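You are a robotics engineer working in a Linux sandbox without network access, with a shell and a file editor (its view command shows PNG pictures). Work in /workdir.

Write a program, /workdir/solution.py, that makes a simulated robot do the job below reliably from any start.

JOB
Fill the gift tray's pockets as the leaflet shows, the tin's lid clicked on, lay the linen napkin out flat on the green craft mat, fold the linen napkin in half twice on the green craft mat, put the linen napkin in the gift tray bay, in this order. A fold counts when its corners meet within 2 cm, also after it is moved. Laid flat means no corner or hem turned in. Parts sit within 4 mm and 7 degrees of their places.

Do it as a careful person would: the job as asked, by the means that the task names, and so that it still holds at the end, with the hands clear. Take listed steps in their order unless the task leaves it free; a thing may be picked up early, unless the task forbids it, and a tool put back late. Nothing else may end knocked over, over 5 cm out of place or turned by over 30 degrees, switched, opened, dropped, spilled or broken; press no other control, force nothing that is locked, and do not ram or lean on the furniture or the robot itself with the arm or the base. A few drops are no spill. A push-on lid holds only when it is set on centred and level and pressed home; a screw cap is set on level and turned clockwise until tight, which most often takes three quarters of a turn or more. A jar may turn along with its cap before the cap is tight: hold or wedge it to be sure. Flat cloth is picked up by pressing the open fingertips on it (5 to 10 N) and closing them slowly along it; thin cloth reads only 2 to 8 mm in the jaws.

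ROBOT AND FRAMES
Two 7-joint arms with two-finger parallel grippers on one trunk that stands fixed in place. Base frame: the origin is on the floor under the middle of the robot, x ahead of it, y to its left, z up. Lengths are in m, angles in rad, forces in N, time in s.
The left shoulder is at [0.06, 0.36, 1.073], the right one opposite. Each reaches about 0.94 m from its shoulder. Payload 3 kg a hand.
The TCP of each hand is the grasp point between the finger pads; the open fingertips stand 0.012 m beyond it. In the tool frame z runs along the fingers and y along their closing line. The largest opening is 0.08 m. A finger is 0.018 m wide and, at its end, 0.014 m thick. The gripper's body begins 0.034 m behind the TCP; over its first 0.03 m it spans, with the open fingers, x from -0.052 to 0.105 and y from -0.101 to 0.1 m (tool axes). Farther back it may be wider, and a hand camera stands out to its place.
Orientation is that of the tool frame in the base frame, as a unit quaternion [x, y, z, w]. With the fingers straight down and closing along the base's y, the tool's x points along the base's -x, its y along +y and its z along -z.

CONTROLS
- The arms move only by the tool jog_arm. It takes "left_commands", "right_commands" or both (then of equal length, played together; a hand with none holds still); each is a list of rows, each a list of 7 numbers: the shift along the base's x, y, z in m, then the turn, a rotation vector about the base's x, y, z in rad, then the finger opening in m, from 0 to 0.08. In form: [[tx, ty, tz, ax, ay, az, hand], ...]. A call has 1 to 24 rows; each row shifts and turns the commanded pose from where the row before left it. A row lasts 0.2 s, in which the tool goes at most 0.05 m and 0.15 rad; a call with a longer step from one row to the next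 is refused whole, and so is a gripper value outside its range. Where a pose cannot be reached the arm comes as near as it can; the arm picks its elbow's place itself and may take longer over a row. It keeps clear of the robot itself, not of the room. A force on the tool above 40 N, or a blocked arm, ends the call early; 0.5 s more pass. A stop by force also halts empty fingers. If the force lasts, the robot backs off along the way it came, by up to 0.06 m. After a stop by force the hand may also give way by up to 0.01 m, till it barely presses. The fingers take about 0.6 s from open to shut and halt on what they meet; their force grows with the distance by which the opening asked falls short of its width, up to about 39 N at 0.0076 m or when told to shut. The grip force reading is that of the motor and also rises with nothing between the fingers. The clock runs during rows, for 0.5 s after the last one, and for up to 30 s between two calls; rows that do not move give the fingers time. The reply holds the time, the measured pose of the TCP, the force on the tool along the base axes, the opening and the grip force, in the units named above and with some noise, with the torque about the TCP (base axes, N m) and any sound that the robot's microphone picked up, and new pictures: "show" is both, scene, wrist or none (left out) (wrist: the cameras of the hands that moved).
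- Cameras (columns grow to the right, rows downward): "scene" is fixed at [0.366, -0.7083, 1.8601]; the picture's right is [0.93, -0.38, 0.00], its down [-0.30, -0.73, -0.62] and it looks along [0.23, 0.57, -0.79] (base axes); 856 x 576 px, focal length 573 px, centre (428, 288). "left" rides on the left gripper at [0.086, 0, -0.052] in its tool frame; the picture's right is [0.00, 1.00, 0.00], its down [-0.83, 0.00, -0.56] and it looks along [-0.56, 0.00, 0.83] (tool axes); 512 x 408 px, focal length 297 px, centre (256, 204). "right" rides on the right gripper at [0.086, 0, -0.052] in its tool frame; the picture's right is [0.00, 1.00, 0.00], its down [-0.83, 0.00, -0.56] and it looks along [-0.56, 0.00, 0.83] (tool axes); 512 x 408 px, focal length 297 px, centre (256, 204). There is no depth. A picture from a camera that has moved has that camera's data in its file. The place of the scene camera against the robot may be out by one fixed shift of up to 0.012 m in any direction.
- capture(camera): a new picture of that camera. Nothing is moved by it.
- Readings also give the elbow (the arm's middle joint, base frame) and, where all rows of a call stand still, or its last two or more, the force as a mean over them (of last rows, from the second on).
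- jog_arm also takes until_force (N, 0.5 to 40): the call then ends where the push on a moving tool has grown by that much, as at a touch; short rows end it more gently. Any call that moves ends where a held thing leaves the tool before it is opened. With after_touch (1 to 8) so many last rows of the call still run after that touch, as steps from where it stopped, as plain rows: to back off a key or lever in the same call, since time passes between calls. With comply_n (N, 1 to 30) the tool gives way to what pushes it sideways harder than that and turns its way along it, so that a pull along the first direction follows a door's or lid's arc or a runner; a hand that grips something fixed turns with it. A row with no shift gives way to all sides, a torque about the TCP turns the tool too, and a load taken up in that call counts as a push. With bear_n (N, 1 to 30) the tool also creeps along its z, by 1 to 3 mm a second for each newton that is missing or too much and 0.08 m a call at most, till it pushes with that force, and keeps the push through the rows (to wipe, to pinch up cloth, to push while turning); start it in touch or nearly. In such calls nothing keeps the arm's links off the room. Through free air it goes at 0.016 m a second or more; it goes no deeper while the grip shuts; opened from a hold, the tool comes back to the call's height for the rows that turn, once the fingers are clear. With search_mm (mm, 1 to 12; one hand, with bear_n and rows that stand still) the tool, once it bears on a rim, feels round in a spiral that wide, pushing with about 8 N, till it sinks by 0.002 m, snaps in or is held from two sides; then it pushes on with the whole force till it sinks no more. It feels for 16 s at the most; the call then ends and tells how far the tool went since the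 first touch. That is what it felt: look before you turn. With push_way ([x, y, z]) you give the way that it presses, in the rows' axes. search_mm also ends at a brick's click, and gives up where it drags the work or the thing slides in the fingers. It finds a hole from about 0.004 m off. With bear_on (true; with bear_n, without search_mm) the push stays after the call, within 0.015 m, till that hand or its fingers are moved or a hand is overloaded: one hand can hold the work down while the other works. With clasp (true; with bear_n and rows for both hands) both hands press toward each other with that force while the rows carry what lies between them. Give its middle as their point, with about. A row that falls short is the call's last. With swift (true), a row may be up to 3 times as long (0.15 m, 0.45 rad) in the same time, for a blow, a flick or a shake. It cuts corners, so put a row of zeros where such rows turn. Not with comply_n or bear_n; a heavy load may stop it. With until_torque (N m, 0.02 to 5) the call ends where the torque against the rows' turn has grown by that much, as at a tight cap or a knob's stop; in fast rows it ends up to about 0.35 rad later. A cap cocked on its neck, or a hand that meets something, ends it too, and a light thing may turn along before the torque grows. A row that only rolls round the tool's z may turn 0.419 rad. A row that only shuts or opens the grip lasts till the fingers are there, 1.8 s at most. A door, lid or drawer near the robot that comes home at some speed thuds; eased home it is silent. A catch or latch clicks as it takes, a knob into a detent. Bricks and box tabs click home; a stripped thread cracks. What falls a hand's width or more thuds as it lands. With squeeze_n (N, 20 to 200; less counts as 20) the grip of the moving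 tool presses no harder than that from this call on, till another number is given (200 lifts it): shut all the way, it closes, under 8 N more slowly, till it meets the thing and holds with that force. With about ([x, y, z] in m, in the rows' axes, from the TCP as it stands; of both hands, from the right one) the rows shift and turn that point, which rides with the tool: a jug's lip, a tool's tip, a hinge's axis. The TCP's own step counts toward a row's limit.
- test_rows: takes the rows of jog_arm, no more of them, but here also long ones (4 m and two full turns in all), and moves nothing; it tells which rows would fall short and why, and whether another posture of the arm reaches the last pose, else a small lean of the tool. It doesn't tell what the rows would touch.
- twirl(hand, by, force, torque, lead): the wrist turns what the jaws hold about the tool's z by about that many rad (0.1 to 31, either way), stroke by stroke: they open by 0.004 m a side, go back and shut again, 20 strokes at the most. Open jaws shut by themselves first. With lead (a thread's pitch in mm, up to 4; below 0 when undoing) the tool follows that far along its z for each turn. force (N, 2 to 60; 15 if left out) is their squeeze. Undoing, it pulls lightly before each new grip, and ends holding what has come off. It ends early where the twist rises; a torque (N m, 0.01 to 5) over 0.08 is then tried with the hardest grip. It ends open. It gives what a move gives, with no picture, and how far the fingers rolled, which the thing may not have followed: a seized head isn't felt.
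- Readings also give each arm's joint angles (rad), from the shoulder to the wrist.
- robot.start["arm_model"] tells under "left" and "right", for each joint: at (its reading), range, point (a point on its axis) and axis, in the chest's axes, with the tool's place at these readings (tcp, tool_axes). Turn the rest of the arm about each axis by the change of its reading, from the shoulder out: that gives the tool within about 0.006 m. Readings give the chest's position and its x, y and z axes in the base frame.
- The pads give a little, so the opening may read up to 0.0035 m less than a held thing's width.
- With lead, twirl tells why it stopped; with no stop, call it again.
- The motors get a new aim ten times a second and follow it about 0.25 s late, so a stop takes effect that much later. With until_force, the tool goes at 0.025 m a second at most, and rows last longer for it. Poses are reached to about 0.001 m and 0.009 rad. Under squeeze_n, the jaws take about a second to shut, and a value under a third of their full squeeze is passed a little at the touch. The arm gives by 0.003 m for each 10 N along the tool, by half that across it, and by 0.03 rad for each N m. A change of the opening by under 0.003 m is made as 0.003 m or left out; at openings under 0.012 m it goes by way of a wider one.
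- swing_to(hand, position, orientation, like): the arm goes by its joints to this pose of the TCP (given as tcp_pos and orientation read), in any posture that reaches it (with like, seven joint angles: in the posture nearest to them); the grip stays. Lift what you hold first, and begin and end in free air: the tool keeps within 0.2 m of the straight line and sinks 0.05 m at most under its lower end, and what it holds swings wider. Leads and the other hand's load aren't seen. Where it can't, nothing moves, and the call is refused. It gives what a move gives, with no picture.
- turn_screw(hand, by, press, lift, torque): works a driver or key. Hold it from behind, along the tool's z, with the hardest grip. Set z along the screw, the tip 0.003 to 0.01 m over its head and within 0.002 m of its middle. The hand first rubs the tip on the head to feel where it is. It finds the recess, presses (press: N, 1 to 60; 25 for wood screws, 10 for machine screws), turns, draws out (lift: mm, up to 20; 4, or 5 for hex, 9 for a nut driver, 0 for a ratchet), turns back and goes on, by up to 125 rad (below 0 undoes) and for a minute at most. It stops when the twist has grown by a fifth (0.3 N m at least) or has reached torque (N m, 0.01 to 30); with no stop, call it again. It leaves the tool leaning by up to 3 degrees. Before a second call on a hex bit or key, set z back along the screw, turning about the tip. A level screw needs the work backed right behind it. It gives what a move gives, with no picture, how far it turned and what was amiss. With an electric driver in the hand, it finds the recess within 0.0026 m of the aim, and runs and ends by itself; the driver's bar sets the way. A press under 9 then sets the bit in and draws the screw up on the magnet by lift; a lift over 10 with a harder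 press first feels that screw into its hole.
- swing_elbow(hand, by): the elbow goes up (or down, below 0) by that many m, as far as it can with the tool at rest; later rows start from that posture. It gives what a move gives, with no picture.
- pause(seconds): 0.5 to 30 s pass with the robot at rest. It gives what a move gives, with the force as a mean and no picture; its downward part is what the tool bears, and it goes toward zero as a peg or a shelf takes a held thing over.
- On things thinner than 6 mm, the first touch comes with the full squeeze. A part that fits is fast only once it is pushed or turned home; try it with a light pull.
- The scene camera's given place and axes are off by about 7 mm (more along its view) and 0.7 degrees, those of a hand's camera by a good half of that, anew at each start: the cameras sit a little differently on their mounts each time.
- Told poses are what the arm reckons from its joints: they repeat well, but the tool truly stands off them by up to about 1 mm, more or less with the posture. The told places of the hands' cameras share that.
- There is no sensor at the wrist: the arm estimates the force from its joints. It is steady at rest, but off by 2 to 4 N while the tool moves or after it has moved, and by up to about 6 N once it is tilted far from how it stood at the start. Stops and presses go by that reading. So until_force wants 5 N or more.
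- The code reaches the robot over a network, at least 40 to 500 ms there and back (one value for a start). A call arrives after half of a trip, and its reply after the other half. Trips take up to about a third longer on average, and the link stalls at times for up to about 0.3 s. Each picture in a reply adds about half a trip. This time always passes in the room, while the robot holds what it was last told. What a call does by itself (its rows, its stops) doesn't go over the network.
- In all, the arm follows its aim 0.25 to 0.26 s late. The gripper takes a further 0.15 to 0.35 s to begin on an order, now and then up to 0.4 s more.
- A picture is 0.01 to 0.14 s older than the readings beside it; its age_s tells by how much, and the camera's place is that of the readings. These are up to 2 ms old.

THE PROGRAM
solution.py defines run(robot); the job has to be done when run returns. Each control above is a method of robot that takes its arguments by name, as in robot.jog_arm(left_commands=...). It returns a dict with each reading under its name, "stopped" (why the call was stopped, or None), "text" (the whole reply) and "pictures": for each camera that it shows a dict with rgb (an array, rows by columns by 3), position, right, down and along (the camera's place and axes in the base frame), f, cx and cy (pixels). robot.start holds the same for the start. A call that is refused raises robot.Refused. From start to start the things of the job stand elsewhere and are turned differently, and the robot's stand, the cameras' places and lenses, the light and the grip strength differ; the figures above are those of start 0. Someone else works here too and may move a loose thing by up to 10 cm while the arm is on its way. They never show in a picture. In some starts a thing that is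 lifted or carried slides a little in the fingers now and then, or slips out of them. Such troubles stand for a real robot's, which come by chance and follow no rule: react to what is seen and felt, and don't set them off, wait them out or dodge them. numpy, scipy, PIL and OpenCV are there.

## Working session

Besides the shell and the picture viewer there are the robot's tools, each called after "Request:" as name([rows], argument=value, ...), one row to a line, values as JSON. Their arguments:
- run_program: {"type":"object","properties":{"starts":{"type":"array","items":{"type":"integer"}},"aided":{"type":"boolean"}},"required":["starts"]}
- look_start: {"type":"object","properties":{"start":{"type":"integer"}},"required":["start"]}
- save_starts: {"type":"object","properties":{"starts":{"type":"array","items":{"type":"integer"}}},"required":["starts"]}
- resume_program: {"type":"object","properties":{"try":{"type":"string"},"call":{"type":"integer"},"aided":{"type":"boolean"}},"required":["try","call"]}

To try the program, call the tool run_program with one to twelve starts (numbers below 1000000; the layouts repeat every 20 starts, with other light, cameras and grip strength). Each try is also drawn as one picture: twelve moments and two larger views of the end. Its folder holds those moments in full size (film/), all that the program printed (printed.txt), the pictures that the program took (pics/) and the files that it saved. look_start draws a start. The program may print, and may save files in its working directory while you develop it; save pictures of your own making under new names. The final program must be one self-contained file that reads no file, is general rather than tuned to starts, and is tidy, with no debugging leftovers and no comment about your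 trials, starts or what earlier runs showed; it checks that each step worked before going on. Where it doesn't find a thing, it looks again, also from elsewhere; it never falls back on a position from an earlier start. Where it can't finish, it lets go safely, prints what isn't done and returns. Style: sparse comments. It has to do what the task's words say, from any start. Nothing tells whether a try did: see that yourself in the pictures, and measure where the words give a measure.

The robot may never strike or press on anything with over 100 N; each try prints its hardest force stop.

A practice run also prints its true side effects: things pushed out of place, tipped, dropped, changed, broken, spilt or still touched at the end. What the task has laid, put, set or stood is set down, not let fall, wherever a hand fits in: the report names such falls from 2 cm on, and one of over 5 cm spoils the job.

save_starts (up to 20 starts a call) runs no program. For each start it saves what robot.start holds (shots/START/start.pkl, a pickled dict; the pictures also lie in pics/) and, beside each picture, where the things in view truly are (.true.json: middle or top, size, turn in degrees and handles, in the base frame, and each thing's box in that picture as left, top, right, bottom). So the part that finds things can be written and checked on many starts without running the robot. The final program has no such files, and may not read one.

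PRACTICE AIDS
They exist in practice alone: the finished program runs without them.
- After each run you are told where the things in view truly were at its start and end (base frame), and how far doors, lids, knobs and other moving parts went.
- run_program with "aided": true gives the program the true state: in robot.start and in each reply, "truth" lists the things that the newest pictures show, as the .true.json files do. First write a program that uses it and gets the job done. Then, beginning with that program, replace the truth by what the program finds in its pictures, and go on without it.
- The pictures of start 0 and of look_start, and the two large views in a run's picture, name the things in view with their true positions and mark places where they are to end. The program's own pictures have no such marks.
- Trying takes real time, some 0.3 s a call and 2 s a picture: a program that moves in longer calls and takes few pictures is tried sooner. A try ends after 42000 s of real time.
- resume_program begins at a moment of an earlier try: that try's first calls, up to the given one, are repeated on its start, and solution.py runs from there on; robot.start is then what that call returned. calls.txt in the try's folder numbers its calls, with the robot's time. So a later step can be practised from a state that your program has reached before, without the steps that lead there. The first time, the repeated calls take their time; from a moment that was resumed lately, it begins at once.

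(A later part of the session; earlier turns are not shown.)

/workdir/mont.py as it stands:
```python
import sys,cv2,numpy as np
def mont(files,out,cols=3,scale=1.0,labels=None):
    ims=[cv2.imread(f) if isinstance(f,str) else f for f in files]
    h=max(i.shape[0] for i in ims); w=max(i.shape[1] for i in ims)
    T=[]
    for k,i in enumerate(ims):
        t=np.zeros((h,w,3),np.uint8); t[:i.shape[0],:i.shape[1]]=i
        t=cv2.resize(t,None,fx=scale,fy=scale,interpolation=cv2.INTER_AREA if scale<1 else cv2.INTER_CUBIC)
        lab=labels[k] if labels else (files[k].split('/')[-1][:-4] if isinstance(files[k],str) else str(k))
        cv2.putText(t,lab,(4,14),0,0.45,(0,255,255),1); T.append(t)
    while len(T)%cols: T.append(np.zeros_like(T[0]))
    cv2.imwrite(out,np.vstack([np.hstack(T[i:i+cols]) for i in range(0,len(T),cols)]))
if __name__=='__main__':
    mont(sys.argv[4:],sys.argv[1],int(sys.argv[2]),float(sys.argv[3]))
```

```bash
cd /workdir && cat src/cloth_old.py && cat src/x7.py src/x8.py src/dbg.py && cat tools.py lg.sh mock.py
```

```text
# ---------------------------------------------------------------- handling the napkin

TOUCH = MAT + TIPS
BITE = 0.04
HELD_EDGE = SIDE - 2 * BITE


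def stance(hand, xy, yaw, floor=MAT):
    """The pose that sets both fingertips down at xy, or None where it is out of reach."""
    for lean in sorted(np.radians(np.arange(-30, 23, 2)), key=abs):
        ahead = TIPS * np.sin(lean) - 0.007 * np.clip(lean / 0.1, -1, 1)
        pos = at(xy - ahead * heading(yaw), floor + TIPS * np.cos(lean) + 0.007 * abs(np.sin(lean)))
        if 0.26 < stretch(hand, pos, upright(yaw, lean)) < 0.694:
            return pos, upright(yaw, lean), lean
    return None


def easy_yaw(hand, xy, yaw, period=np.pi):
    turns = [yaw + k * period for k in range(-4, 5)]
    return min(turns, key=lambda y: abs(y - radial(hand, xy)) + 10 * (wrist_room(hand, xy, y) < 0.3))


def in_reach(hand, pos):
    return stretch(hand, pos, reaching(hand, pos, 0.0)) <= 0.692


class Pinch:
    """Where and how a hand pinches; slide is the way it goes while it shuts."""

    def __init__(self, hand, xy, yaw, opening=BITE, slide=(0, 0), floor=MAT):
        self.hand, self.xy, self.yaw, self.opening, self.floor = hand, np.asarray(xy, float), yaw, opening, floor
        self.slide = np.asarray(slide, float)
        self.pose = stance(hand, self.xy, yaw, floor)


def corner_pinch(hand, corner, edge, yaw=None, along=0.0):
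    """Closes along one edge of a corner, with that edge between the fingertips."""
    e = corner.edges[edge]
    inward = across(e) * np.sign(across(e) @ corner.inward)
    xy = corner.tip + e * (BITE / 2 + 0.004 + along) + inward * 0.009
    yaw = easy_yaw(hand, xy, bearing(inward)) if yaw is None else yaw + wrap(bearing(inward) - yaw, np.pi)
    return Pinch(hand, xy, yaw, slide=e * 0.4 * BITE)


class Napkin:
    """The work on the napkin."""

    def __init__(self, rig):
        self.rig, self.mat, self.near, self.right = rig, None, 0.0, 0.0

    def spot(self, x, y):
        """A place given from the near right corner of the napkin's place on the mat."""
        return self.mat.world([self.near + x, self.right + y])

    # ------------------------------------------------------------ looking

    def view_from(self, xy, height, hand="left"):
        rig, xy, lean = self.rig, np.asarray(xy, float), np.radians(-20)
        yaw = float(np.clip(radial(hand, xy), -0.3, 0.3)) if hand == "left" else radial(hand, xy)
        pos = viewpoint(at(xy - heading(yaw) * height * 0.15, MAT + height), yaw, lean)
        while stretch(hand, pos, upright(yaw, lean)) > 0.68:
            pos, lean = pos - at(heading(radial(hand, pos)) * 0.015, 0), lean + 0.03
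        rig.travel(*rig.route(hand, pos, yaw, lean, OPEN))
        return rig.look(hand)

    def find_mat(self, views):
        mat = green_area(views)
        for _ in range(3):
            views = views + [self.view_from(np.array([0.6, 0.4]) if mat is None else mat.centre, 0.56)]
            found = green_area(views[-1:])
            mat = found if found is not None and found.half.min() > 0.24 else green_area(views)
            if mat is found and mat is not None:
                self.mat = mat
                self.right = 0.012 - mat.half[1]
                self.near = 0.015 - mat.half[0]
                while min(norm(self.spot(0, y) - SHOULDER["left"][:2]) for y in (0.28, 0.38)) < 0.31:
                    self.near += 0.005
                log("mat", mat.centre, mat.yaw, mat.half, "origin", self.spot(0, 0))  #DBG
                return views[-1]
        raise Trouble("the mat was not found")

    def outline(self, view, z=MAT + 0.002):
        mask = napkin_pixels(view, self.mat)
        shape = None if mask is None else Outline(view, mask, z)
        if shape is not None:  #DBG
            log("outline", round(shape.area / SIDE ** 2, 3), [(c.tip.round(3).tolist(), int(c.angle), np.round(c.lengths, 2).tolist(), round(float(c.doubt), 1)) for c in shape.corners if c.doubt < 5])  #DBG
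        return shape

    def survey(self, xy, height=0.44):
        for guess, above in ((xy, height), (self.mat.centre, 0.56), (self.mat.world([0.05, -0.4]), 0.5)):
            shape = self.outline(self.view_from(guess, above))
            if shape is not None and (shape.seen.mean() < 0.98 or norm(shape.centre - guess) > 0.12):
                shape = self.outline(self.view_from(shape.centre, height + 0.03))
            if shape is not None and shape.area > 0.004:
                return shape
        raise Trouble("the napkin was not found")

    # ------------------------------------------------------------ moves

    def move(self, *stations, **options):
        stopped = self.rig.travel(*stations, **options)
        if stopped:
            raise Trouble(f"a move ended early: {stopped}")

    def park(self):
        rig = self.rig
        pos = rig.pos("right")
        rig.travel({"right": (at(pos, max(pos[2], 0.86)),)}, *rig.route("right", [0.40, self.spot(0, -0.36)[1] - 0.03, 0.98], 0.3, 0.0))

    def set_down(self, poses):
        """Lowers fingertips on to cloth; many layers may stop them early."""
        rig = self.rig
        self.move({h: (pose[0] + UP * 0.012, pose[1]) for h, pose in poses.items()} | {"pace": 0.03})
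        for _ in range(2):
            if not rig.travel({h: (pose[0],) for h, pose in poses.items()} | {"pace": 0.004}):
                break

    def pinch(self, *pinches, above=0.05):
        rig = self.rig
        if any(p.pose is None for p in pinches):
            raise Trouble("a corner is out of reach")
        for p in pinches:
            self.move(*rig.route(p.hand, p.pose[0] + UP * above, p.yaw, p.pose[2], p.opening))
        self.set_down({p.hand: p.pose for p in pinches})
        openings = [*np.arange(pinches[0].opening - 0.007, 0.012, -0.007), 0.0, 0.0]
        rig.play({p.hand: [[*(p.slide / len(openings)), 0, 0, 0, 0.02 * (-1) ** i, o] for i, o in enumerate(openings)] for p in pinches})
        rig.grip.update({p.hand: 0.0 for p in pinches})
        rig.travel({p.hand: (rig.pos(p.hand) + UP * 0.03,) for p in pinches} | {"pace": 0.015})
        self.check(*(p.hand for p in pinches))

    def check(self, *hands):
        for hand in hands:
            if self.rig.width(hand) < 0.0012:
                raise Trouble(f"the {hand} hand holds no cloth")

    def drop(self, *hands):
        rig = self.rig
        rig.travel({h: (None, None, 0.04) for h in hands} | {"rows": 4}, {h: (rig.pos(h) + UP * 0.07,) for h in hands})

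    def bar(self, right, z, angle, width, yaws):
        """Both hands on a level line; the left one stands across the heading angle from the right one."""
        station = {}
        for hand, xy, side in (("right", right, -1), ("left", right + width * across(heading(angle)), 1)):
            splay = Rot.from_rotvec(at(heading(angle), 0) * -side * np.clip((0.285 - width) / 0.38, 0, 0.5))
            station[hand] = (at(xy, z), splay * reaching(hand, at(xy, z), yaws[hand]))
        return station

    def swing(self, right, z, angle, width, yaws):
        """Stations from where both hands are to a bar."""
        rig = self.rig
        span = (rig.pos("left") - rig.pos("right"))[:2]
        angle0 = angle + wrap(bearing(span) - np.pi / 2 - angle)
        start = np.r_[rig.pos("right"), angle0, norm(span), rig.yaw("left"), rig.yaw("right")]
        end = np.r_[right, z, angle, width, yaws["left"], yaws["right"]]
        n = max(3, int(np.abs(end - start).max() / 0.4))
        stations = []
        for t in np.arange(1, n + 1) / n:
            s = start + t * (end - start)
            s[2] = start[2] + np.sqrt(t) * (end[2] - start[2])
            stations.append(self.bar(s[:2], s[2], s[3], s[4], {"left": s[5], "right": s[6]}))
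        return stations

    def draw(self, x0, x1, y, width, yaws, top, low):
        """Lifts the cloth with both hands, then draws it over the mat from x0 to x1."""
        way, stations = np.sign(x1 - x0), []
        for x, z in ((x0, top + 0.03), (x0 + way * 0.06, top - 0.05), ((x0 + x1) / 2, (top + low) / 2), (x1 - way * 0.035, low + 0.02), (x1, low)):
            shift = 0.0
            while not in_reach("right", at(self.spot(x, y - shift), TOUCH + z)) and shift < 0.3:
                shift += 0.01
            stations.append((self.spot(x, y - shift), TOUCH + z, self.mat.yaw, width, yaws))
        self.move(*self.swing(*stations[0]), {"rows": 2})
        self.check(*HANDS)
        if V.get("shake"):  #DBG
            self.shake(HANDS)  #DBG
        self.rig.look("right")  #DBG
        self.move(*(self.bar(*s) for s in stations[1:]), pace=0.035)
        self.check(*HANDS)

    def shake(self, hands):
        rows = [[0, 0, dz, 0, 0, 0, 0] for dz in (-0.05, 0.05) * 3] + [[0] * 7] * 3
        self.rig.play({h: rows for h in hands}, swift=True)

    def spread(self, places, yaw, floor=MAT):
        """Sets both pinches down and opens them along the held edge."""
        poses = {h: stance(h, places[h], yaw, floor) for h in HANDS}
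        if None in poses.values():
            raise Trouble("the napkin cannot be set down here")
        self.set_down(poses)
        out = {h: at(across(heading(yaw)), 0) * side * 0.018 for h, side in zip(HANDS, (1, -1))}
        self.rig.travel({h: (poses[h][0] + out[h], None, BITE + 0.008) for h in HANDS} | {"rows": 5})
        self.rig.travel({h: (poses[h][0] + out[h] + UP * 0.06,) for h in HANDS})

    # ------------------------------------------------------------ laying it out

    def trail(self):
        """The left hand draws the cloth over the mat; gives the outline of the end that trails."""
        rig, way = self.rig, heading(self.mat.yaw + np.radians(62))
        aim = self.spot(0.09, 0.07)
        yaw = easy_yaw("left", aim, rig.yaw("left"), 2 * np.pi)
        poses = [at(aim + way * d, TOUCH + z) for d, z in ((-0.15, 0.47), (0.32, 0.09), (0.37, 0.08))]
        self.move({"left": (at(rig.pos("left"), TOUCH + 0.2),)}, *rig.route("left", poses[0], yaw), {"rows": 2})
        self.check("left")
        if V.get("shake"):  #DBG
            self.shake(["left"])  #DBG
        self.move(*({"left": (p, reaching("left", p, yaw))} for p in poses[1:]), pace=0.04)
        self.check("left")
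        return aim, way

    def let_go(self, hand):
        rig = self.rig
        rig.go(hand, at(rig.pos(hand), TOUCH + 0.018), pace=0.03)
        self.drop(hand)

    def gather(self, shape):
        """From any heap to two neighbouring corners in the hands."""
        rig = self.rig
        tag("P")  #DBG
        edge = shape.points[np.argmax(self.mat.local(shape.points)[:, 1])]
        xy = edge + unit(shape.centre - edge) * V["inset"]
        self.pinch(Pinch("left", xy, easy_yaw("left", xy, self.mat.yaw), 0.06, floor=BENCH + 0.003), above=0.1)
        aim, way = self.trail()
        for again in (True, True, False):
            tag("A")  #DBG
            held = rig.pos("left")[:2]
            self.move(*rig.route("right", at(aim - way * 0.02, TOUCH + 0.15), radial("right", aim), 0.0, OPEN))
            shape = self.outline(rig.look("right"))
            if shape is None:
                raise Trouble("the napkin's end was not seen")
            reach = norm(shape.points[shape.seen & (norm(shape.points - aim, axis=1) < 0.22)] - held, axis=1).max()
            tips = sorted((c for c in shape.corners if norm(c.tip - aim) < 0.22), key=lambda c: c.doubt + ((reach - norm(c.tip - held)) / 0.05) ** 2)
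            log("reach", reach)  #DBG
            if tips and tips[0].doubt < 1.3 and norm(tips[0].tip - held) > max(V["long"] if again else 0, 0.29, reach - 0.06):
                break
            if not again:
                raise Trouble("no corner came free")
            tag("X")  #DBG
            self.park()
            self.let_go("left")
            far = np.argmax(np.where(shape.seen & (norm(shape.points - aim, axis=1) < 0.22), norm(shape.points - held, axis=1), 0))
            if tips and tips[0].doubt < 2.5:
                side = int(np.argmax(tips[0].lengths))
                grip = corner_pinch("left", tips[0], side, along=np.clip(tips[0].lengths[side] - 0.04, 0, 0.08))
            else:
                xy = shape.points[far] + unit(held - shape.points[far]) * 0.02
                grip = Pinch("left", xy, easy_yaw("left", xy, bearing(way)))
            self.pinch(grip)
            self.trail()
        first = tips[0]
        span = norm(first.tip - held)
        options = [corner_pinch("right", first, e) for e in (0, 1)]
        grip = min((p for p in options if p.pose), key=lambda p: abs(p.yaw - radial("right", p.xy) + 0.5), default=options[0])
        self.pinch(grip)
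        skew = wrap(bearing(first.inward) - grip.yaw)
        tag("S3")  #DBG
        yaws = {"left": easy_yaw("left", aim, rig.yaw("left"), 2 * np.pi), "right": easy_yaw("right", aim, self.mat.yaw + np.pi / 2 - skew, 2 * np.pi)}
        self.draw(0.37, 0.0, 0.03, span - 0.02, yaws, 0.32, 0.02)
        self.drop("left")
        tag("D")  #DBG
        held = rig.pos("right")[:2]
        shape = self.outline(self.view_from(self.spot(0.22, 0.24), 0.36))
        if shape is None:
            raise Trouble("the napkin was not seen")
        tips = [c for c in shape.corners if 0.24 < norm(c.tip - held) < 0.335 and self.mat.local(c.tip)[0] > self.near + 0.1]
        if not tips:
            raise Trouble("no second corner came free")
        second = min(tips, key=lambda c: c.doubt - self.mat.local(c.tip)[0] / 0.05)
        self.pinch(corner_pinch("left", second, second.edge_toward(held), bearing(second.tip - held) - np.pi / 2))
        tag("S4")  #DBG
        yaws = {"left": self.mat.yaw, "right": easy_yaw("right", aim, self.mat.yaw + np.radians(V["twist"]) - skew, 2 * np.pi)}
        self.draw(-0.01, 0.36, 0.03, HELD_EDGE, yaws, 0.33, 0.015)
        self.drop(*HANDS)

    def take_near_edge(self, shape):
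        pairs = []
        for a, b in itertools.permutations(shape.corners, 2):
            angle = wrap(bearing(b.tip - a.tip) - np.pi / 2 - self.mat.yaw)
            if abs(angle) < 0.8 and (shape.centre - a.tip) @ heading(angle + self.mat.yaw) > 0.03 and 0.25 < norm(b.tip - a.tip) < SIDE + 0.03:
                pairs.append((a.doubt + b.doubt + ((SIDE - norm(b.tip - a.tip)) / 0.03) ** 2, angle + self.mat.yaw, a, b))
        if not pairs:
            raise Trouble("no clean edge lies near")
        doubt, angle, a, b = min(pairs, key=lambda p: p[0])
        log("pair", doubt, a.tip, b.tip, norm(a.tip - b.tip))  #DBG
        self.pinch(corner_pinch("left", b, b.edge_toward(a.tip), angle), corner_pinch("right", a, a.edge_toward(b.tip), angle))

    def lay(self, shape):
        self.take_near_edge(shape)
        yaws = {h: self.mat.yaw for h in HANDS}
        self.draw(0.40, 0.009, BITE, HELD_EDGE, yaws, 0.33, 0.012)
        self.spread({"right": self.spot(0.009, BITE), "left": self.spot(0.009, BITE + HELD_EDGE)}, self.mat.yaw)
V = {}
VAR = {}
for i, k in enumerate([5, 12, 7, 6, 1, 2, 19, 9, 14, 4, 11, 0]):
    VAR[k] = dict(twist=[90, 135, 45][i % 3], shake=(i // 3) % 2, long=[0.29, 0.36][i // 6], inset=[0.03, 0.05][i % 2], hover=[0, 0.008][i % 2], lean2=[0, 30][(i // 2) % 2], g2=[0.08, 0.05][(i // 4) % 2])
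< truncated lines 296-323 >
...  nap.pinch(Pinch('left', a + u * 0.012, yaw, V['g2']))
    rig.look('left')
    lean = -np.radians(V['lean2']); L = norm(b - a)
    nap.move(*({'left': (at(a + u * L * t, TOUCH + z), upright(yaw, lean * min(1, t * 1.5)))} for t, z in ((0.15, 0.09), (0.4, 0.145), (0.6, 0.14), (0.85, 0.075), (0.97, 0.03))), pace=0.03)
    rig.look('left')
    nap.set_down({'left': (at(b - u * 0.004, TOUCH + 0.005 + V['hover']), upright(yaw, lean))})
    rig.travel({'left': (None, None, OPEN), 'rows': 5}, {'left': (rig.pos('left') + UP * 0.06,)}); rig.look('left')
def gaps():
    c = own(); print(sorted(np.round([norm(c[i] - c[j]) for i in range(4) for j in range(i)], 3).tolist()), end='; ')
def run(robot):
    rig = Rig(robot); V.update(VAR[which(robot)]); log(V)
    nap = Napkin(rig)
    try:
        rig.travel(*rig.route('right', [0.40, -0.3, 1.0], 0.3, 0.0))
        view = nap.find_mat([View(robot.start['pictures']['left'])])
        log('true mat', TRUTH['green craft mat']['top'])
        shape = nap.survey(nap.mat.world([0.09, -0.41]), 0.4)
        nap.gather(shape); nap.park(); tag('o4')
        shape = nap.survey(nap.spot(0.18, 0.17)); status('rough')
        tag('S5'); nap.lay(shape); nap.park(); tag('o5')
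        shape = nap.survey(nap.spot(0.17, 0.17)); status('fine')
        if TRUTH['linen napkin']['lies_open'] < 0.85: return
        tag('F1'); fold1(nap, shape); nap.park(); tag('o6'); shape = nap.survey(nap.spot(0.25, 0.17), 0.36); status('f1'); gaps()
        tag('F2'); fold2(nap, shape); tag('o7'); shape = nap.survey(nap.spot(0.25, 0.08), 0.3); status('f2'); gaps()
    except Trouble as e: log('TROUBLE', e); print(TAG[0], str(e)[:60])
    except Exception: log(traceback.format_exc()); print(traceback.format_exc()[-300:])
V = {}
VAR = {}
for i, k in enumerate([5, 12, 7, 6, 1, 2, 19, 9, 14, 4, 11, 0]):
    VAR[k] = dict(along=[0.05, 0.035][i % 2], rounds=7, peep=1, bite=[0.04, 0.03, 0.05][i % 3], inset=[0.007, 0.010][(i // 2) % 2], press=0.0, taut=0.002,
                  drag=[0.03, 0.015][(i // 3) % 2], tip=[0.035, 0.02][(i // 6) % 2])
def status():
    print(TRUTH['linen napkin']['lies_open'], end=' ')
def gaps():
    c = own(); print(np.int32(sorted([1000 * norm(c[i] - c[j]) for i in range(4) for j in range(i)])).tolist(), end=' ')
def run(robot):
    rig = Rig(robot); V.update(VAR[which(robot)]); log(V)
    try:
        rig.travel(*rig.route('right', [0.40, -0.3, 1.0], 0.3, 0.0))
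        nap = Napkin(rig, Frame((0, 0), 0, (0.113, 0.152)))
        nap.find_mat([View(robot.start['pictures']['left'])])
        nap.tray.centre = np.array(TRUTH['green craft mat']['top'][:2]) + [-0.12, -0.48]
        shape = nap.flatten(nap.mat.world([0.09, -0.41]))
        tag('F1'); q = shape.quadrangle(); c = own()[:, :2]; t = np.array([c[np.argmin(norm(c - p, axis=1))] for p in q]); log('quad err', (q - t).round(4).tolist())
        q = q - (q - t).mean(0); off = (shape.quadrangle() - q)[0]; yaw = nap.mat.yaw
        bar = nap.take_crease((q[0] + q[1]) / 2, (q[2] + q[3]) / 2)
        nap.drape(bar, nap.place.world([0.02, 0.03]), yaw, -across(heading(yaw)), MAT + 0.005)
        nap.park(); tag('o1'); shape = nap.survey(nap.place.world([0.18, 0.1]), 0.44); print('F1', end=' '); gaps()
        tag('F2'); q = shape.quadrangle() - off; log('quad', q.round(3).tolist())
        left = (q[2] + q[3]) / 2; u = across(unit(q[2] - q[3])); right = left - u * ((left - (q[0] + q[1]) / 2) @ u)
        bar = nap.take_crease(right, left)
        end = nap.place.world([0.04, 0.02])
        while norm(end + [0, 0.2] - SHOULDER['left'][:2]) < 0.365: end = end + [0.005, 0]
        nap.drape(bar, end, yaw + SQUARE, -heading(yaw), MAT + 0.008)
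        nap.park(); tag('o2'); shape = nap.survey(end + [0.07, 0.07], 0.3); print('F2', end=' '); gaps()
        tag('T'); q = shape.quadrangle(); log('quad', q.round(3).tolist())
        bay = nap.tray.world([0, 0.037])
        if which(robot) in (9, 4, 0):
            bar = nap.take_crease(q[0] + unit(q[1] - q[0]) * 0.012, q[3] + unit(q[2] - q[3]) * 0.012)
            bar.leans = splay(bar.width, np.radians(5)); V['tip'] = 0.02; V['drag'] = 0.0; bar.yaws['left'] -= 0.33
            nap.drape(bar, bay + [-0.055, 0.008 - bar.width / 2], yaw + SQUARE, -heading(yaw), 0.745 + 0.03)
        else:
            u = -across(unit(q[3] - q[0])); w = SQUARE * (which(robot) in (7, 2, 11)); nap.pinch(Pinch('left', (q[0] + q[3]) / 2 + u * 0.012, bearing(u) - w, 0.04 if w else 0.075)); p = rig.pos('left')
            nap.move({'left': (at(p, 0.96),)}, {'left': (at(bay + [0.1, 0], 0.96), upright(-w)), 'pace': 0.03}, {'rows': 5}); rig.look('left')
            nap.move(*({'left': (at(bay + [x, 0], 0.757 + z),)} for x, z in ((0.08, 0.15), (0.0, 0.085), (-0.055, 0.035), (-0.073, 0.02))), pace=0.025)
            nap.set_down({'left': (at(bay + [-0.073, 0], 0.7595 + w * 0.003), upright(-w))})
            rig.travel({'left': (None, None, 0.035 if w else OPEN), 'rows': 5}, {'left': (rig.pos('left') + UP * 0.1,)})
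        nap.park(); tag('o3'); shape = nap.survey(bay, 0.3); print('T', end=' '); gaps()
    except Trouble as e: log('TROUBLE', e); print(TAG[0], str(e)[:60])
    except Exception: log(traceback.format_exc()); print(traceback.format_exc()[-300:])


# ---------------------------------------------------------------- development only
import time, json, traceback
np.set_printoptions(precision=4, suppress=True, linewidth=200)
_T0 = time.time()
_LOG = open('log.txt', 'w')
_PICS = open('pics.jsonl', 'w')
TRUTH = {}
TAG = ['']
def log(*a):
    print(*a, file=_LOG); _LOG.flush()
def tag(s):
    TAG[0] = s; log('##', s)
def _truth(reply):
    for t in reply.get('truth', []) or []:
        TRUTH[t['name']] = t
def dbg_init(rig):
    _truth(rig.robot.start); rig.ncall = 0
    if 'left_tcp_pos' not in rig.state:
        rig.call('pause', seconds=0.5)
    for h in HANDS:
        rig.grip[h] = 0.0 if rig.state[h + '_finger_force'] > 3 else min(OPEN, rig.width(h))
def dbg_call(rig, control, arguments, reply):
    rig.ncall += 1
    _truth(reply)
    for c, p in (reply.get('pictures') or {}).items():
        n = [t for t in reply.get('truth', []) or [] if t['name'] == 'linen napkin']
        print(json.dumps(dict(call=rig.ncall, cam=c, tag=TAG[0], truth=reply.get('truth'), mount=list(rig.mount.get(c, np.zeros(6))),
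              state={k: v for k, v in rig.state.items() if k.startswith(c + '_')})), file=_PICS); _PICS.flush()
        log(f'{rig.ncall} pic {c}', *([n[0]['own_corners'], n[0]['lies_open'], n[0]['top_z']] if n else []))
    if 't' in reply:
        hs = [h for h in HANDS if h + '_commands' in arguments or arguments.get('hand') == h] or HANDS
        opts = {k: v for k, v in arguments.items() if not k.endswith('_commands')}
        extra = [l for l in reply['text'].splitlines() if not l.startswith(('t:', 'left_', 'right_', 'chest', 'left joints allow', 'right joints allow'))]
        log(f"{rig.ncall} t{reply['t']:.1f} w{time.time() - _T0:.0f} {control[:3]}", opts or '',
            *[f"{h[0].upper()} {reply[h + '_tcp_pos']} F{reply[h + '_contact_force']} g{reply[h + '_grip_width']} {reply[h + '_finger_force']}N q{[round(x, 2) for x in reply[h + '_joint angles']]}" for h in hs], *extra)
def own(rig=None):
    return np.array(TRUTH['linen napkin']['own_corners'])
KEYS={0: [0.5045, 0.2239, 1.0019, 0.4455, -0.7401, 1.0078], 1: [0.4825, 0.0552, 1.001, 0.4407, -0.2865, 1.0281], 2: [0.5672, 0.1374, 1.0884, 0.4096, -0.3438, 1.0205], 3: [0.5424, 0.433, 1.0233, 0.4055, -0.0625, 1.0859], 4: [0.6522, 0.1412, 1.0043, 0.4503, -0.3028, 1.0163], 5: [0.5143, 0.1981, 1.0829, 0.4838, -0.2006, 1.0265], 6: [0.608, 0.1616, 1.0622, 0.5004, -0.2942, 0.9942], 7: [0.4968, 0.1637, 1.0355, 0.5921, -0.22, 1.0062], 8: [0.6512, 0.2378, 1.0629, 0.5819, -0.2793, 0.9965], 9: [0.6437, 0.1803, 1.0487, 0.4988, -0.2137, 0.9944], 10: [0.4718, 0.2329, 0.9857, 0.5518, -0.1617, 1.0091], 11: [0.4782, 0.2186, 1.0223, 0.5694, -0.2033, 0.9887], 12: [0.5613, 0.2581, 1.0586, 0.5896, -0.2763, 1.0504], 13: [0.5546, 0.3562, 0.9852, 0.6297, -0.1465, 0.9944], 14: [0.568, 0.2035, 1.0897, 0.6045, -0.2814, 0.995], 15: [0.6053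, 0.1941, 1.0828, 0.4809, -0.2229, 1.0728], 16: [0.6344, 0.2862, 1.0479, 0.4961, -0.2771, 1.0092], 17: [0.5786, 0.2273, 1.0855, 0.5713, -0.245, 1.069], 18: [0.602, 0.3055, 1.054, 0.5494, -0.2562, 1.0914], 19: [0.4819, 0.0565, 1.0174, 0.5727, -0.3296, 1.0744]}
def which(robot):
    v = np.array(robot.start['left_tcp_pos'] + robot.start['right_tcp_pos'])
    return min(KEYS, key=lambda k: np.abs(v - KEYS[k]).sum())
import json,glob,os,sys,pickle,cv2,numpy as np
from mont import mont
np.set_printoptions(precision=4,suppress=True,linewidth=200)
def loadpic(png):
    p=json.load(open(png[:-4]+'.json')); p['rgb']=cv2.imread(png)[:,:,::-1].copy(); p['file']=png; return p
def pics(run):
    files=sorted([f for f in glob.glob(run+'/pics/*.png') if not os.path.basename(f).startswith('000_')],key=lambda f:int(os.path.basename(f).split('_')[0]))
    meta=[json.loads(l) for l in open(run+'/pics.jsonl')] if os.path.exists(run+'/pics.jsonl') else []
    files=files[len(files)-len(meta):] if meta else files
    return [dict(m,file=f) for f,m in zip(files,meta)]
def load(mods):
    g={}
    src=''.join(open(f'/workdir/src/{m}.py').read() for m in mods)
    g.update(log=lambda *a:None,tag=lambda s:None,dump=lambda *a,**k:None)
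    exec(compile(src,'src','exec'),g); return g
def sheet(runs,tags,out,cols=None,scale=0.5,cams=('left','right')):
    F=[];L=[]
    for r in runs:
        for p in pics(r):
            if p['cam'] in cams and (tags is None or any(p['tag']==t or (t.endswith('*') and p['tag'].startswith(t[:-1])) for t in tags)):
                F.append(p['file']);L.append(f"{r.split('start')[-1]} {p['tag']} #{p['call']}{p['cam'][0]}")
    mont(F,out,cols or 6,scale,L)
if __name__=='__main__':
    runs=sorted(sum([glob.glob('runs/'+x) for x in sys.argv[1].split(',')],[]),key=lambda r:(r.split('_')[0],int(''.join(c for c in r.split('start')[-1].split('_')[0] if c.isdigit()) or 0)))
    sheet(runs,None if sys.argv[2]=='all' else sys.argv[2].split(','),'v/a.png',int(sys.argv[3]),float(sys.argv[4]))
#!/bin/bash
sed -E 's/ q\[[^]]*\]//g; s/\{.seconds.: 0.5\}//; s/stops so far: [0-9]+, the hardest at [0-9]+ N//; s/hand out of reach, approached as far as the arm can/OOR/; s/ w[0-9]+ jog//' "$@" | cut -c1-${W:-200}
import sys,os,pickle,json,numpy as np,cv2
from scipy.spatial.transform import Rotation as Rot
class Mock:
    class Refused(Exception): pass
    def __init__(s,k,g):
        s.start=pickle.load(open(f'/workdir/shots/{k}/start.pkl','rb')); s.g=g
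        T={}
        for c in('scene','left','right'):
            for t in json.load(open(f'/workdir/shots/{k}/pics/000_{c}.true.json'))['things']: T[t['name']]=t
        s.T=T; T['linen napkin']['lies_open']=1; s.start['truth']=list(T.values()); s.M=np.array(T['green craft mat']['top'][:2])
        s.st={k:v for k,v in s.start.items() if k not in('pictures','arm_model')}; s.st['text']=''
        s.yaw={h:0.0 for h in('left','right')}; s.shape=None
    def rep(s): return dict(s.st,pictures={},stopped=None)
    def jog_arm(s,**a):
        for h in('left','right'):
            rows=a.get(h+'_commands')
            if rows is None: continue
            assert 1<=len(rows)<=24
            for r in rows:
                m=3 if a.get('swift') else 1
                assert np.linalg.norm(r[:3])<=0.05*m+1e-9 and np.linalg.norm(r[3:6])<=0.15*m+1e-9 and 0<=r[6]<=0.08,r
                p=np.array(s.st[h+'_tcp_pos'])+r[:3]; R=Rot.from_rotvec(r[3:6])*Rot.from_quat(s.st[h+'_orientation'])
                s.st[h+'_tcp_pos']=p.tolist(); s.st[h+'_orientation']=R.as_quat().tolist(); s.st[h+'_grip_width']=max(r[6],0.002)
                y=R.apply([0,1,0]); s.yaw[h]+=s.g['wrap'](np.arctan2(y[1],y[0])-np.pi/2-s.yaw[h])
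                q=list(s.st[h+'_joint angles']); q[6]=(s.yaw[h]-s.g['radial'](h,p))*(1 if h=='left' else -1); s.st[h+'_joint angles']=q
                d=s.g['stretch'](h,p,R)
                if h=='right' and p[2]<0.78: s.last=p[:2]
                if not 0.24<d<0.705 or not -3.64<q[6]<2.07: print('  !',s.g['TAG'][0],h,p.round(3),round(d,3),round(q[6],2))
        W=[np.array(s.st[h+'_tcp_pos'])-0.19*Rot.from_quat(s.st[h+'_orientation']).apply([0,0,1]) for h in('left','right')]
        if np.linalg.norm(W[0]-W[1])<0.248: print('  ! wrists',s.g['TAG'][0],np.linalg.norm(W[0]-W[1]))
        s.st['t']+=0.5+0.2*len(rows or a.get('left_commands')); return s.rep()
    def pause(s,**a): return s.rep()
    def capture(s,camera):
        R=Rot.from_quat(s.st[camera+'_orientation']); pos=np.array(s.st[camera+'_tcp_pos'])+R.apply([0.086,0,-0.052])
        p=dict(position=pos,right=R.apply([0,1,0]),down=R.apply([-0.829,0,-0.559]),along=R.apply([-0.559,0,0.829]),f=297.,cx=256,cy=204,rgb=np.zeros((408,512,3),np.uint8))
        v=s.g['View'](p); xy=v.on_plane(np.stack(np.meshgrid(np.arange(512),np.arange(408)),-1),0.743)[...,:2]
        im=p['rgb']; im[:]=(180,150,110); im[(np.abs(xy-s.M)<[0.265,0.29]).all(-1)]=(60,90,75)
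        poly=s.shape(s); m=np.ones(xy.shape[:2],bool); c=poly.mean(0)
        for a,b in zip(poly,np.roll(poly,-1,0)):
            n=np.array([a[1]-b[1],b[0]-a[0]]); m&=((xy-a)@n)*((c-a)@n)>0
        im[m]=(140,68,48)
        return dict(s.rep(),pictures={camera:p})
def shape(s):
    t=s.g['TAG'][0]; nap=s.g['NAP'][0]; sq=np.array([[0,0],[1,0],[1,1],[0,1.]]); H=s.g['heading']
    def out(p): s.T['linen napkin']['own_corners']=np.c_[p,np.zeros(4)].tolist(); return p
    if t=='': return s.M+[0.02,-0.5]+sq*0.15
    W=nap.place.world
    if t=='o':
        s.n=s.g['ROUND'][0]
        if s.n==1: return s.M+[0.02,-0.5]+sq*0.15
        if s.n==2: return W([[0,0],[.335,0],[.335,.3],[.1,.3],[0,.2]])
        if s.n==3: return W([[0.02,0.01],[.3,0.01],[.3,.345],[0.02,.345]])
        return out(W(sq*0.335))
    if t=='A':
        return np.array(s.st['left_tcp_pos'][:2])-H(1.08)*0.43+sq@np.array([H(0.3),H(0.3+np.pi/2)])*0.15
    if t=='D':
        return np.array(s.st['left_tcp_pos'][:2])-H(0.92)*0.3+sq@np.array([H(0.92-np.pi/2),H(0.92)])*0.2
    if t in('o1','F2'): return W([0.01,0.01]+sq*[0.335,0.167])
    if t in('o2','T'): return np.array(s.last)+[-0.0,-0.01]+sq*0.167
    if t=='o3': return s.M+[-0.2,-0.52]+sq*0.167
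    return W(sq*0.335)
if __name__=='__main__':
    src=open('/workdir/solution.py').read(); os.chdir('/workdir/mockdir')
    for k in map(int,sys.argv[1:]):
        g={}; exec(compile(src,'solution','exec'),g); g['NAP']=[]; g['ROUND']=[0]; t0=g['tag']; g['tag']=lambda t,g=g,t0=t0:(t0(t),g['ROUND'].__setitem__(0,g['ROUND'][0]+(t=='o')))
        init=g['Napkin'].__init__
        def ini(self,*a,init=init,g=g): init(self,*a); g['NAP'].append(self)
        g['Napkin'].__init__=ini
        m=Mock(k,g); m.shape=shape; print('start',k); g['run'](m); print(' t',round(m.st['t']))
```

View /workdir/start0/pics/000_scene.png

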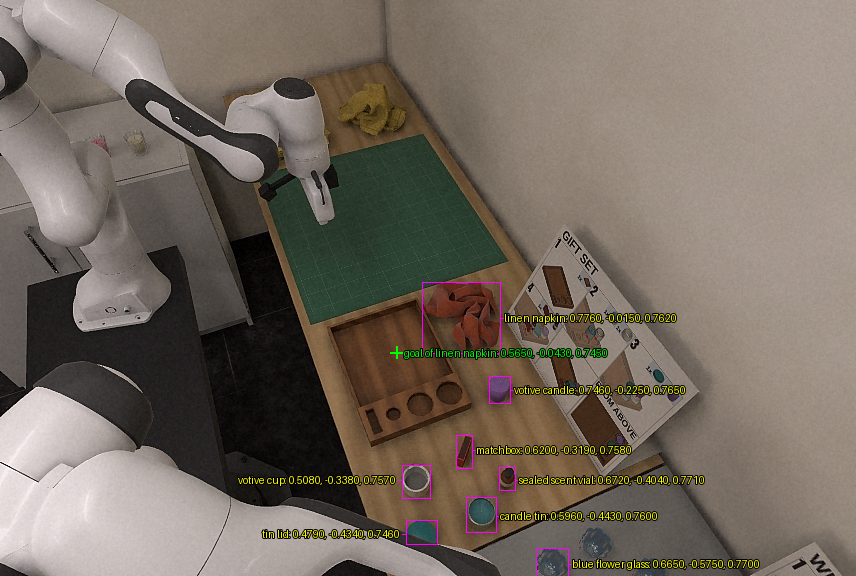

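```bash
cd /workdir && cat src/x9.py && python3 tools.py '011_*' base,wide 6 0.5 && ./lg.sh runs/011_start12/log.txt | tail -60 | cut -c1-150
```

```text
V = {}
def status(): pass
def trial(nap, name, opening=0.04, step=0.007, depth=0.0, bear=None, slide=0.4, inset=0.009, shots=False, across_hem=False):
    rig = nap.rig; tag(name)
    shape = nap.outline(nap.view_from(own()[0, :2], 0.25))
    c = min(shape.corners, key=lambda c: norm(c.tip - own()[0, :2])); k = int(np.argmax(c.lengths)); e = c.edges[k]
    inward = across(e) * np.sign(across(e) @ c.inward)
    xy = c.tip + e * (opening / 2 + 0.004) + inward * inset
    p = Pinch('left', xy, easy_yaw('left', xy, bearing(inward)), opening, e * slide * opening, floor=MAT - depth)
    nap.move(*rig.route('left', p.pose[0] + UP * 0.05, p.yaw, p.pose[2], opening)); nap.set_down({'left': p.pose})
    opts = {'bear_n': bear} if bear else {}
    openings = [*np.arange(opening - step, 0.012, -step), 0.0, 0.0]
    rows = [[*(p.slide / len(openings)), 0, 0, 0, 0.02 * (-1) ** i, o] for i, o in enumerate(openings)]
    if bear: rows = [[0, 0, 0, 0, 0, 0, opening]] * 3 + rows
    if shots:
        rig.look('left')
        for i in range(0, len(rows), 2): rig.play({'left': rows[i:i + 2]}, **opts); rig.look('left')
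    else:
        rig.play({'left': rows}, **opts); rig.look('left')
    rig.grip['left'] = 0.0; rig.aim['left'] = rig.pos('left'), rig.aim['left'][1]
    rig.go('left', rig.pos('left') + UP * 0.03, pace=0.015); rig.look('left')
    print(name, rig.width('left'), rig.state['left_finger_force'], end='; ')
    if rig.width('left') > 0.001:
        nap.set_down({'left': (p.pose[0] + at(p.slide, 0), p.pose[1])})
        rig.travel({'left': (p.pose[0], None, min(opening + 0.008, OPEN)), 'rows': 5}, {'left': (p.pose[0] + UP * 0.06,)})
        return True
    rig.go('left', rig.pos('left') + UP * 0.03)
def run(robot):
    rig = Rig(robot); nap = Napkin(rig, Frame((0.415, -0.08), 0, (0.113, 0.152))); nap.mat = Frame((0.535, 0.4), 0, (0.265, 0.29))
    rig.look('left')
    trial(nap, 'base', shots=True)
    trial(nap, 'slow', step=0.003)
    trial(nap, 'noslide', slide=0)
    trial(nap, 'bear', bear=7, step=0.004)
    trial(nap, 'light', depth=-0.001)
    trial(nap, 'wide', opening=0.06)
    trial(nap, 'base2')
28 pic left [[0.521, 0.251, 0.743], [0.682, 0.442, 0.743], [0.632, 0.607, 0.743], [0.532, 0.295, 0.744]] 0.39 0.758
outline 0.252 [([0.521, 0.254], 92, [0.17, 0.14], 0.1), ([0.648, 0.257], 101, [0.14, 0.07], 0.9)]
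29 t159.4  L [0.5287, 0.279, 0.8027] F[-0.6, -1.6, 1.4] g0.04 0.1N
30 t161.2  L [0.5286, 0.2784, 0.7654] F[0.1, -0.8, -0.2] g0.04 0.0N
31 t162.7  L [0.5287, 0.2787, 0.7553] F[-0.7, -2.0, 6.9] g0.04 0.2N
32 t164.3  L [0.5289, 0.2793, 0.7555] F[0.3, -0.2, 6.1] g0.0 23.9N
33 pic left [[0.522, 0.241, 0.743], [0.678, 0.432, 0.743], [0.62, 0.593, 0.743], [0.533, 0.278, 0.743]] 0.39 0.759
34 t165.8  L [0.5281, 0.2789, 0.7839] F[-1.5, -1.6, 0.0] g0.0 24.3N
35 pic left [[0.523, 0.239, 0.743], [0.678, 0.432, 0.743], [0.62, 0.593, 0.743], [0.533, 0.277, 0.744]] 0.39 0.759
36 t166.8  L [0.5272, 0.2787, 0.8118] F[-1.7, -1.1, -0.4] g0.0 24.5N
## bear
37 t168.4  L [0.5469, 0.2328, 0.9124] F[-0.2, 0.0, -0.5] g0.08 0.0N
38 pic left [[0.523, 0.239, 0.743], [0.678, 0.432, 0.743], [0.62, 0.593, 0.743], [0.533, 0.277, 0.744]] 0.39 0.759
outline 0.252 [([0.526, 0.242], 98, [0.15, 0.13], 0.4), ([0.649, 0.246], 102, [0.14, 0.06], 1.1)]
39 t170.1  L [0.5313, 0.2663, 0.8022] F[-0.7, -2.3, 2.9] g0.04 0.0N
40 t171.3  L [0.5317, 0.2662, 0.7645] F[-0.5, -1.9, 1.9] g0.04 0.0N
41 t172.8  L [0.5322, 0.2659, 0.7553] F[-0.9, -1.4, 9.5] g0.0401 0.3N
42 t175.8 {'bear_n': 7} L [0.5299, 0.2817, 0.7555] F[-0.1, -1.2, 5.8] g0.0011 0.1N
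43 pic left [[0.521, 0.238, 0.743], [0.676, 0.43, 0.743], [0.618, 0.591, 0.743], [0.533, 0.277, 0.743]] 0.39 0.759
44 t177.2  L [0.5298, 0.2822, 0.7837] F[0.5, -0.6, 0.7] g0.0009 0.1N
45 pic left [[0.523, 0.235, 0.743], [0.676, 0.43, 0.743], [0.618, 0.591, 0.743], [0.533, 0.275, 0.744]] 0.39 0.759
46 t178.3  L [0.5293, 0.2827, 0.8117] F[0.7, 0.9, 0.8] g0.0009 0.0N
## light
47 t179.9  L [0.548, 0.2292, 0.9126] F[-0.4, -3.7, 0.1] g0.0799 0.0N
48 pic left [[0.523, 0.235, 0.743], [0.676, 0.43, 0.743], [0.618, 0.591, 0.743], [0.533, 0.275, 0.744]] 0.39 0.759
outline 0.249 [([0.525, 0.238], 95, [0.16, 0.13], 0.2), ([0.65, 0.243], 102, [0.14, 0.06], 1.1)]
49 t181.6  L [0.5325, 0.2628, 0.8034] F[-1.6, 0.3, 3.3] g0.0399 0.1N
50 t182.6  L [0.5318, 0.2638, 0.7652] F[-2.3, -1.6, 2.9] g0.0399 0.0N
51 t184.1  L [0.5321, 0.2633, 0.7554] F[-4.3, -1.8, 7.7] g0.0399 0.0N
52 t185.7  L [0.5313, 0.2785, 0.7554] F[-0.9, -1.8, 8.6] g0.0 0.5N
53 pic left [[0.522, 0.235, 0.743], [0.675, 0.428, 0.743], [0.616, 0.589, 0.743], [0.534, 0.273, 0.743]] 0.38 0.759
54 t187.2  L [0.5309, 0.2791, 0.7829] F[-2.0, -1.7, 1.4] g0.0 0.1N
55 pic left [[0.523, 0.232, 0.743], [0.675, 0.428, 0.743], [0.616, 0.589, 0.743], [0.533, 0.271, 0.744]] 0.38 0.759
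56 t188.3  L [0.5306, 0.2795, 0.8107] F[-1.6, -1.9, 2.0] g0.0 0.0N
## wide
57 t190.2  L [0.5471, 0.226, 0.9121] F[-1.4, -0.2, 1.7] g0.08 0.2N
58 pic left [[0.523, 0.232, 0.743], [0.675, 0.428, 0.743], [0.616, 0.589, 0.743], [0.533, 0.271, 0.744]] 0.38 0.759
outline 0.247 [([0.526, 0.235], 95, [0.16, 0.13], 0.2), ([0.65, 0.241], 103, [0.14, 0.06], 1.1)]
59 t192.0  L [0.5315, 0.271, 0.8021] F[-1.9, -0.9, 2.5] g0.06 0.1N
60 t193.1  L [0.5317, 0.2698, 0.7657] F[-1.9, -0.7, 0.7] g0.06 0.0N
61 t194.6  L [0.5309, 0.2702, 0.7551] F[-0.9, -2.4, 2.3] g0.06 0.1N
62 t196.8  L [0.5293, 0.2936, 0.7553] F[-1.6, -2.1, 3.8] g0.0024 5.6N
63 pic left [[0.52, 0.28, 0.742], [0.674, 0.427, 0.743], [0.612, 0.586, 0.743], [0.536, 0.3, 0.771]] 0.35 0.78
64 t198.2  L [0.5281, 0.294, 0.7837] F[-0.3, 1.0, 0.0] g0.0024 5.3N
65 pic left [[0.52, 0.29, 0.756], [0.673, 0.426, 0.743], [0.612, 0.586, 0.743], [0.537, 0.299, 0.795]] 0.34 0.801
66 t199.3  L [0.5295, 0.294, 0.7657] F[-0.1, 1.1, 0.3] g0.0024 5.3N
67 t200.7  L [0.5299, 0.2934, 0.7553] F[-1.7, 1.5, 4.8] g0.0024 5.4N
68 t202.8  L [0.5316, 0.2694, 0.8137] F[-1.5, -2.3, 1.0] g0.0681 0.0N
## base2
69 t204.2  L [0.5482, 0.2304, 0.9138] F[-0.4, -2.6, -2.0] g0.08 0.1N
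70 pic left [[0.523, 0.237, 0.743], [0.674, 0.427, 0.743], [0.613, 0.587, 0.743], [0.53, 0.274, 0.746]] 0.38 0.759
outline 0.252 [([0.523, 0.242], 93, [0.18, 0.13], 0.1), ([0.648, 0.242], 104, [0.13, 0.06], 1.3)]
71 t206.1  L [0.5317, 0.2658, 0.8038] F[-2.7, -0.3, 0.9] g0.04 0.1N
72 t207.2  L [0.5317, 0.2655, 0.7653] F[-0.8, -1.7, 2.8] g0.04 0.0N
73 t208.7  L [0.532, 0.2665, 0.7555] F[-1.9, -1.6, 5.5] g0.04 0.1N
74 t210.3  L [0.532, 0.2812, 0.7556] F[-1.4, -3.0, 7.2] g0.0 0.9N
75 pic left [[0.523, 0.235, 0.745], [0.673, 0.426, 0.743], [0.612, 0.586, 0.743], [0.53, 0.272, 0.743]] 0.38 0.759
76 t211.9  L [0.5316, 0.2821, 0.7845] F[-1.1, -1.7, 1.9] g0.0 0.0N
77 pic left [[0.523, 0.233, 0.743], [0.673, 0.426, 0.743], [0.612, 0.586, 0.743], [0.531, 0.269, 0.746]] 0.38 0.759
78 t213.0  L [0.5312, 0.2828, 0.8125] F[-0.4, 0.1, 1.2] g0.0 0.1N
```

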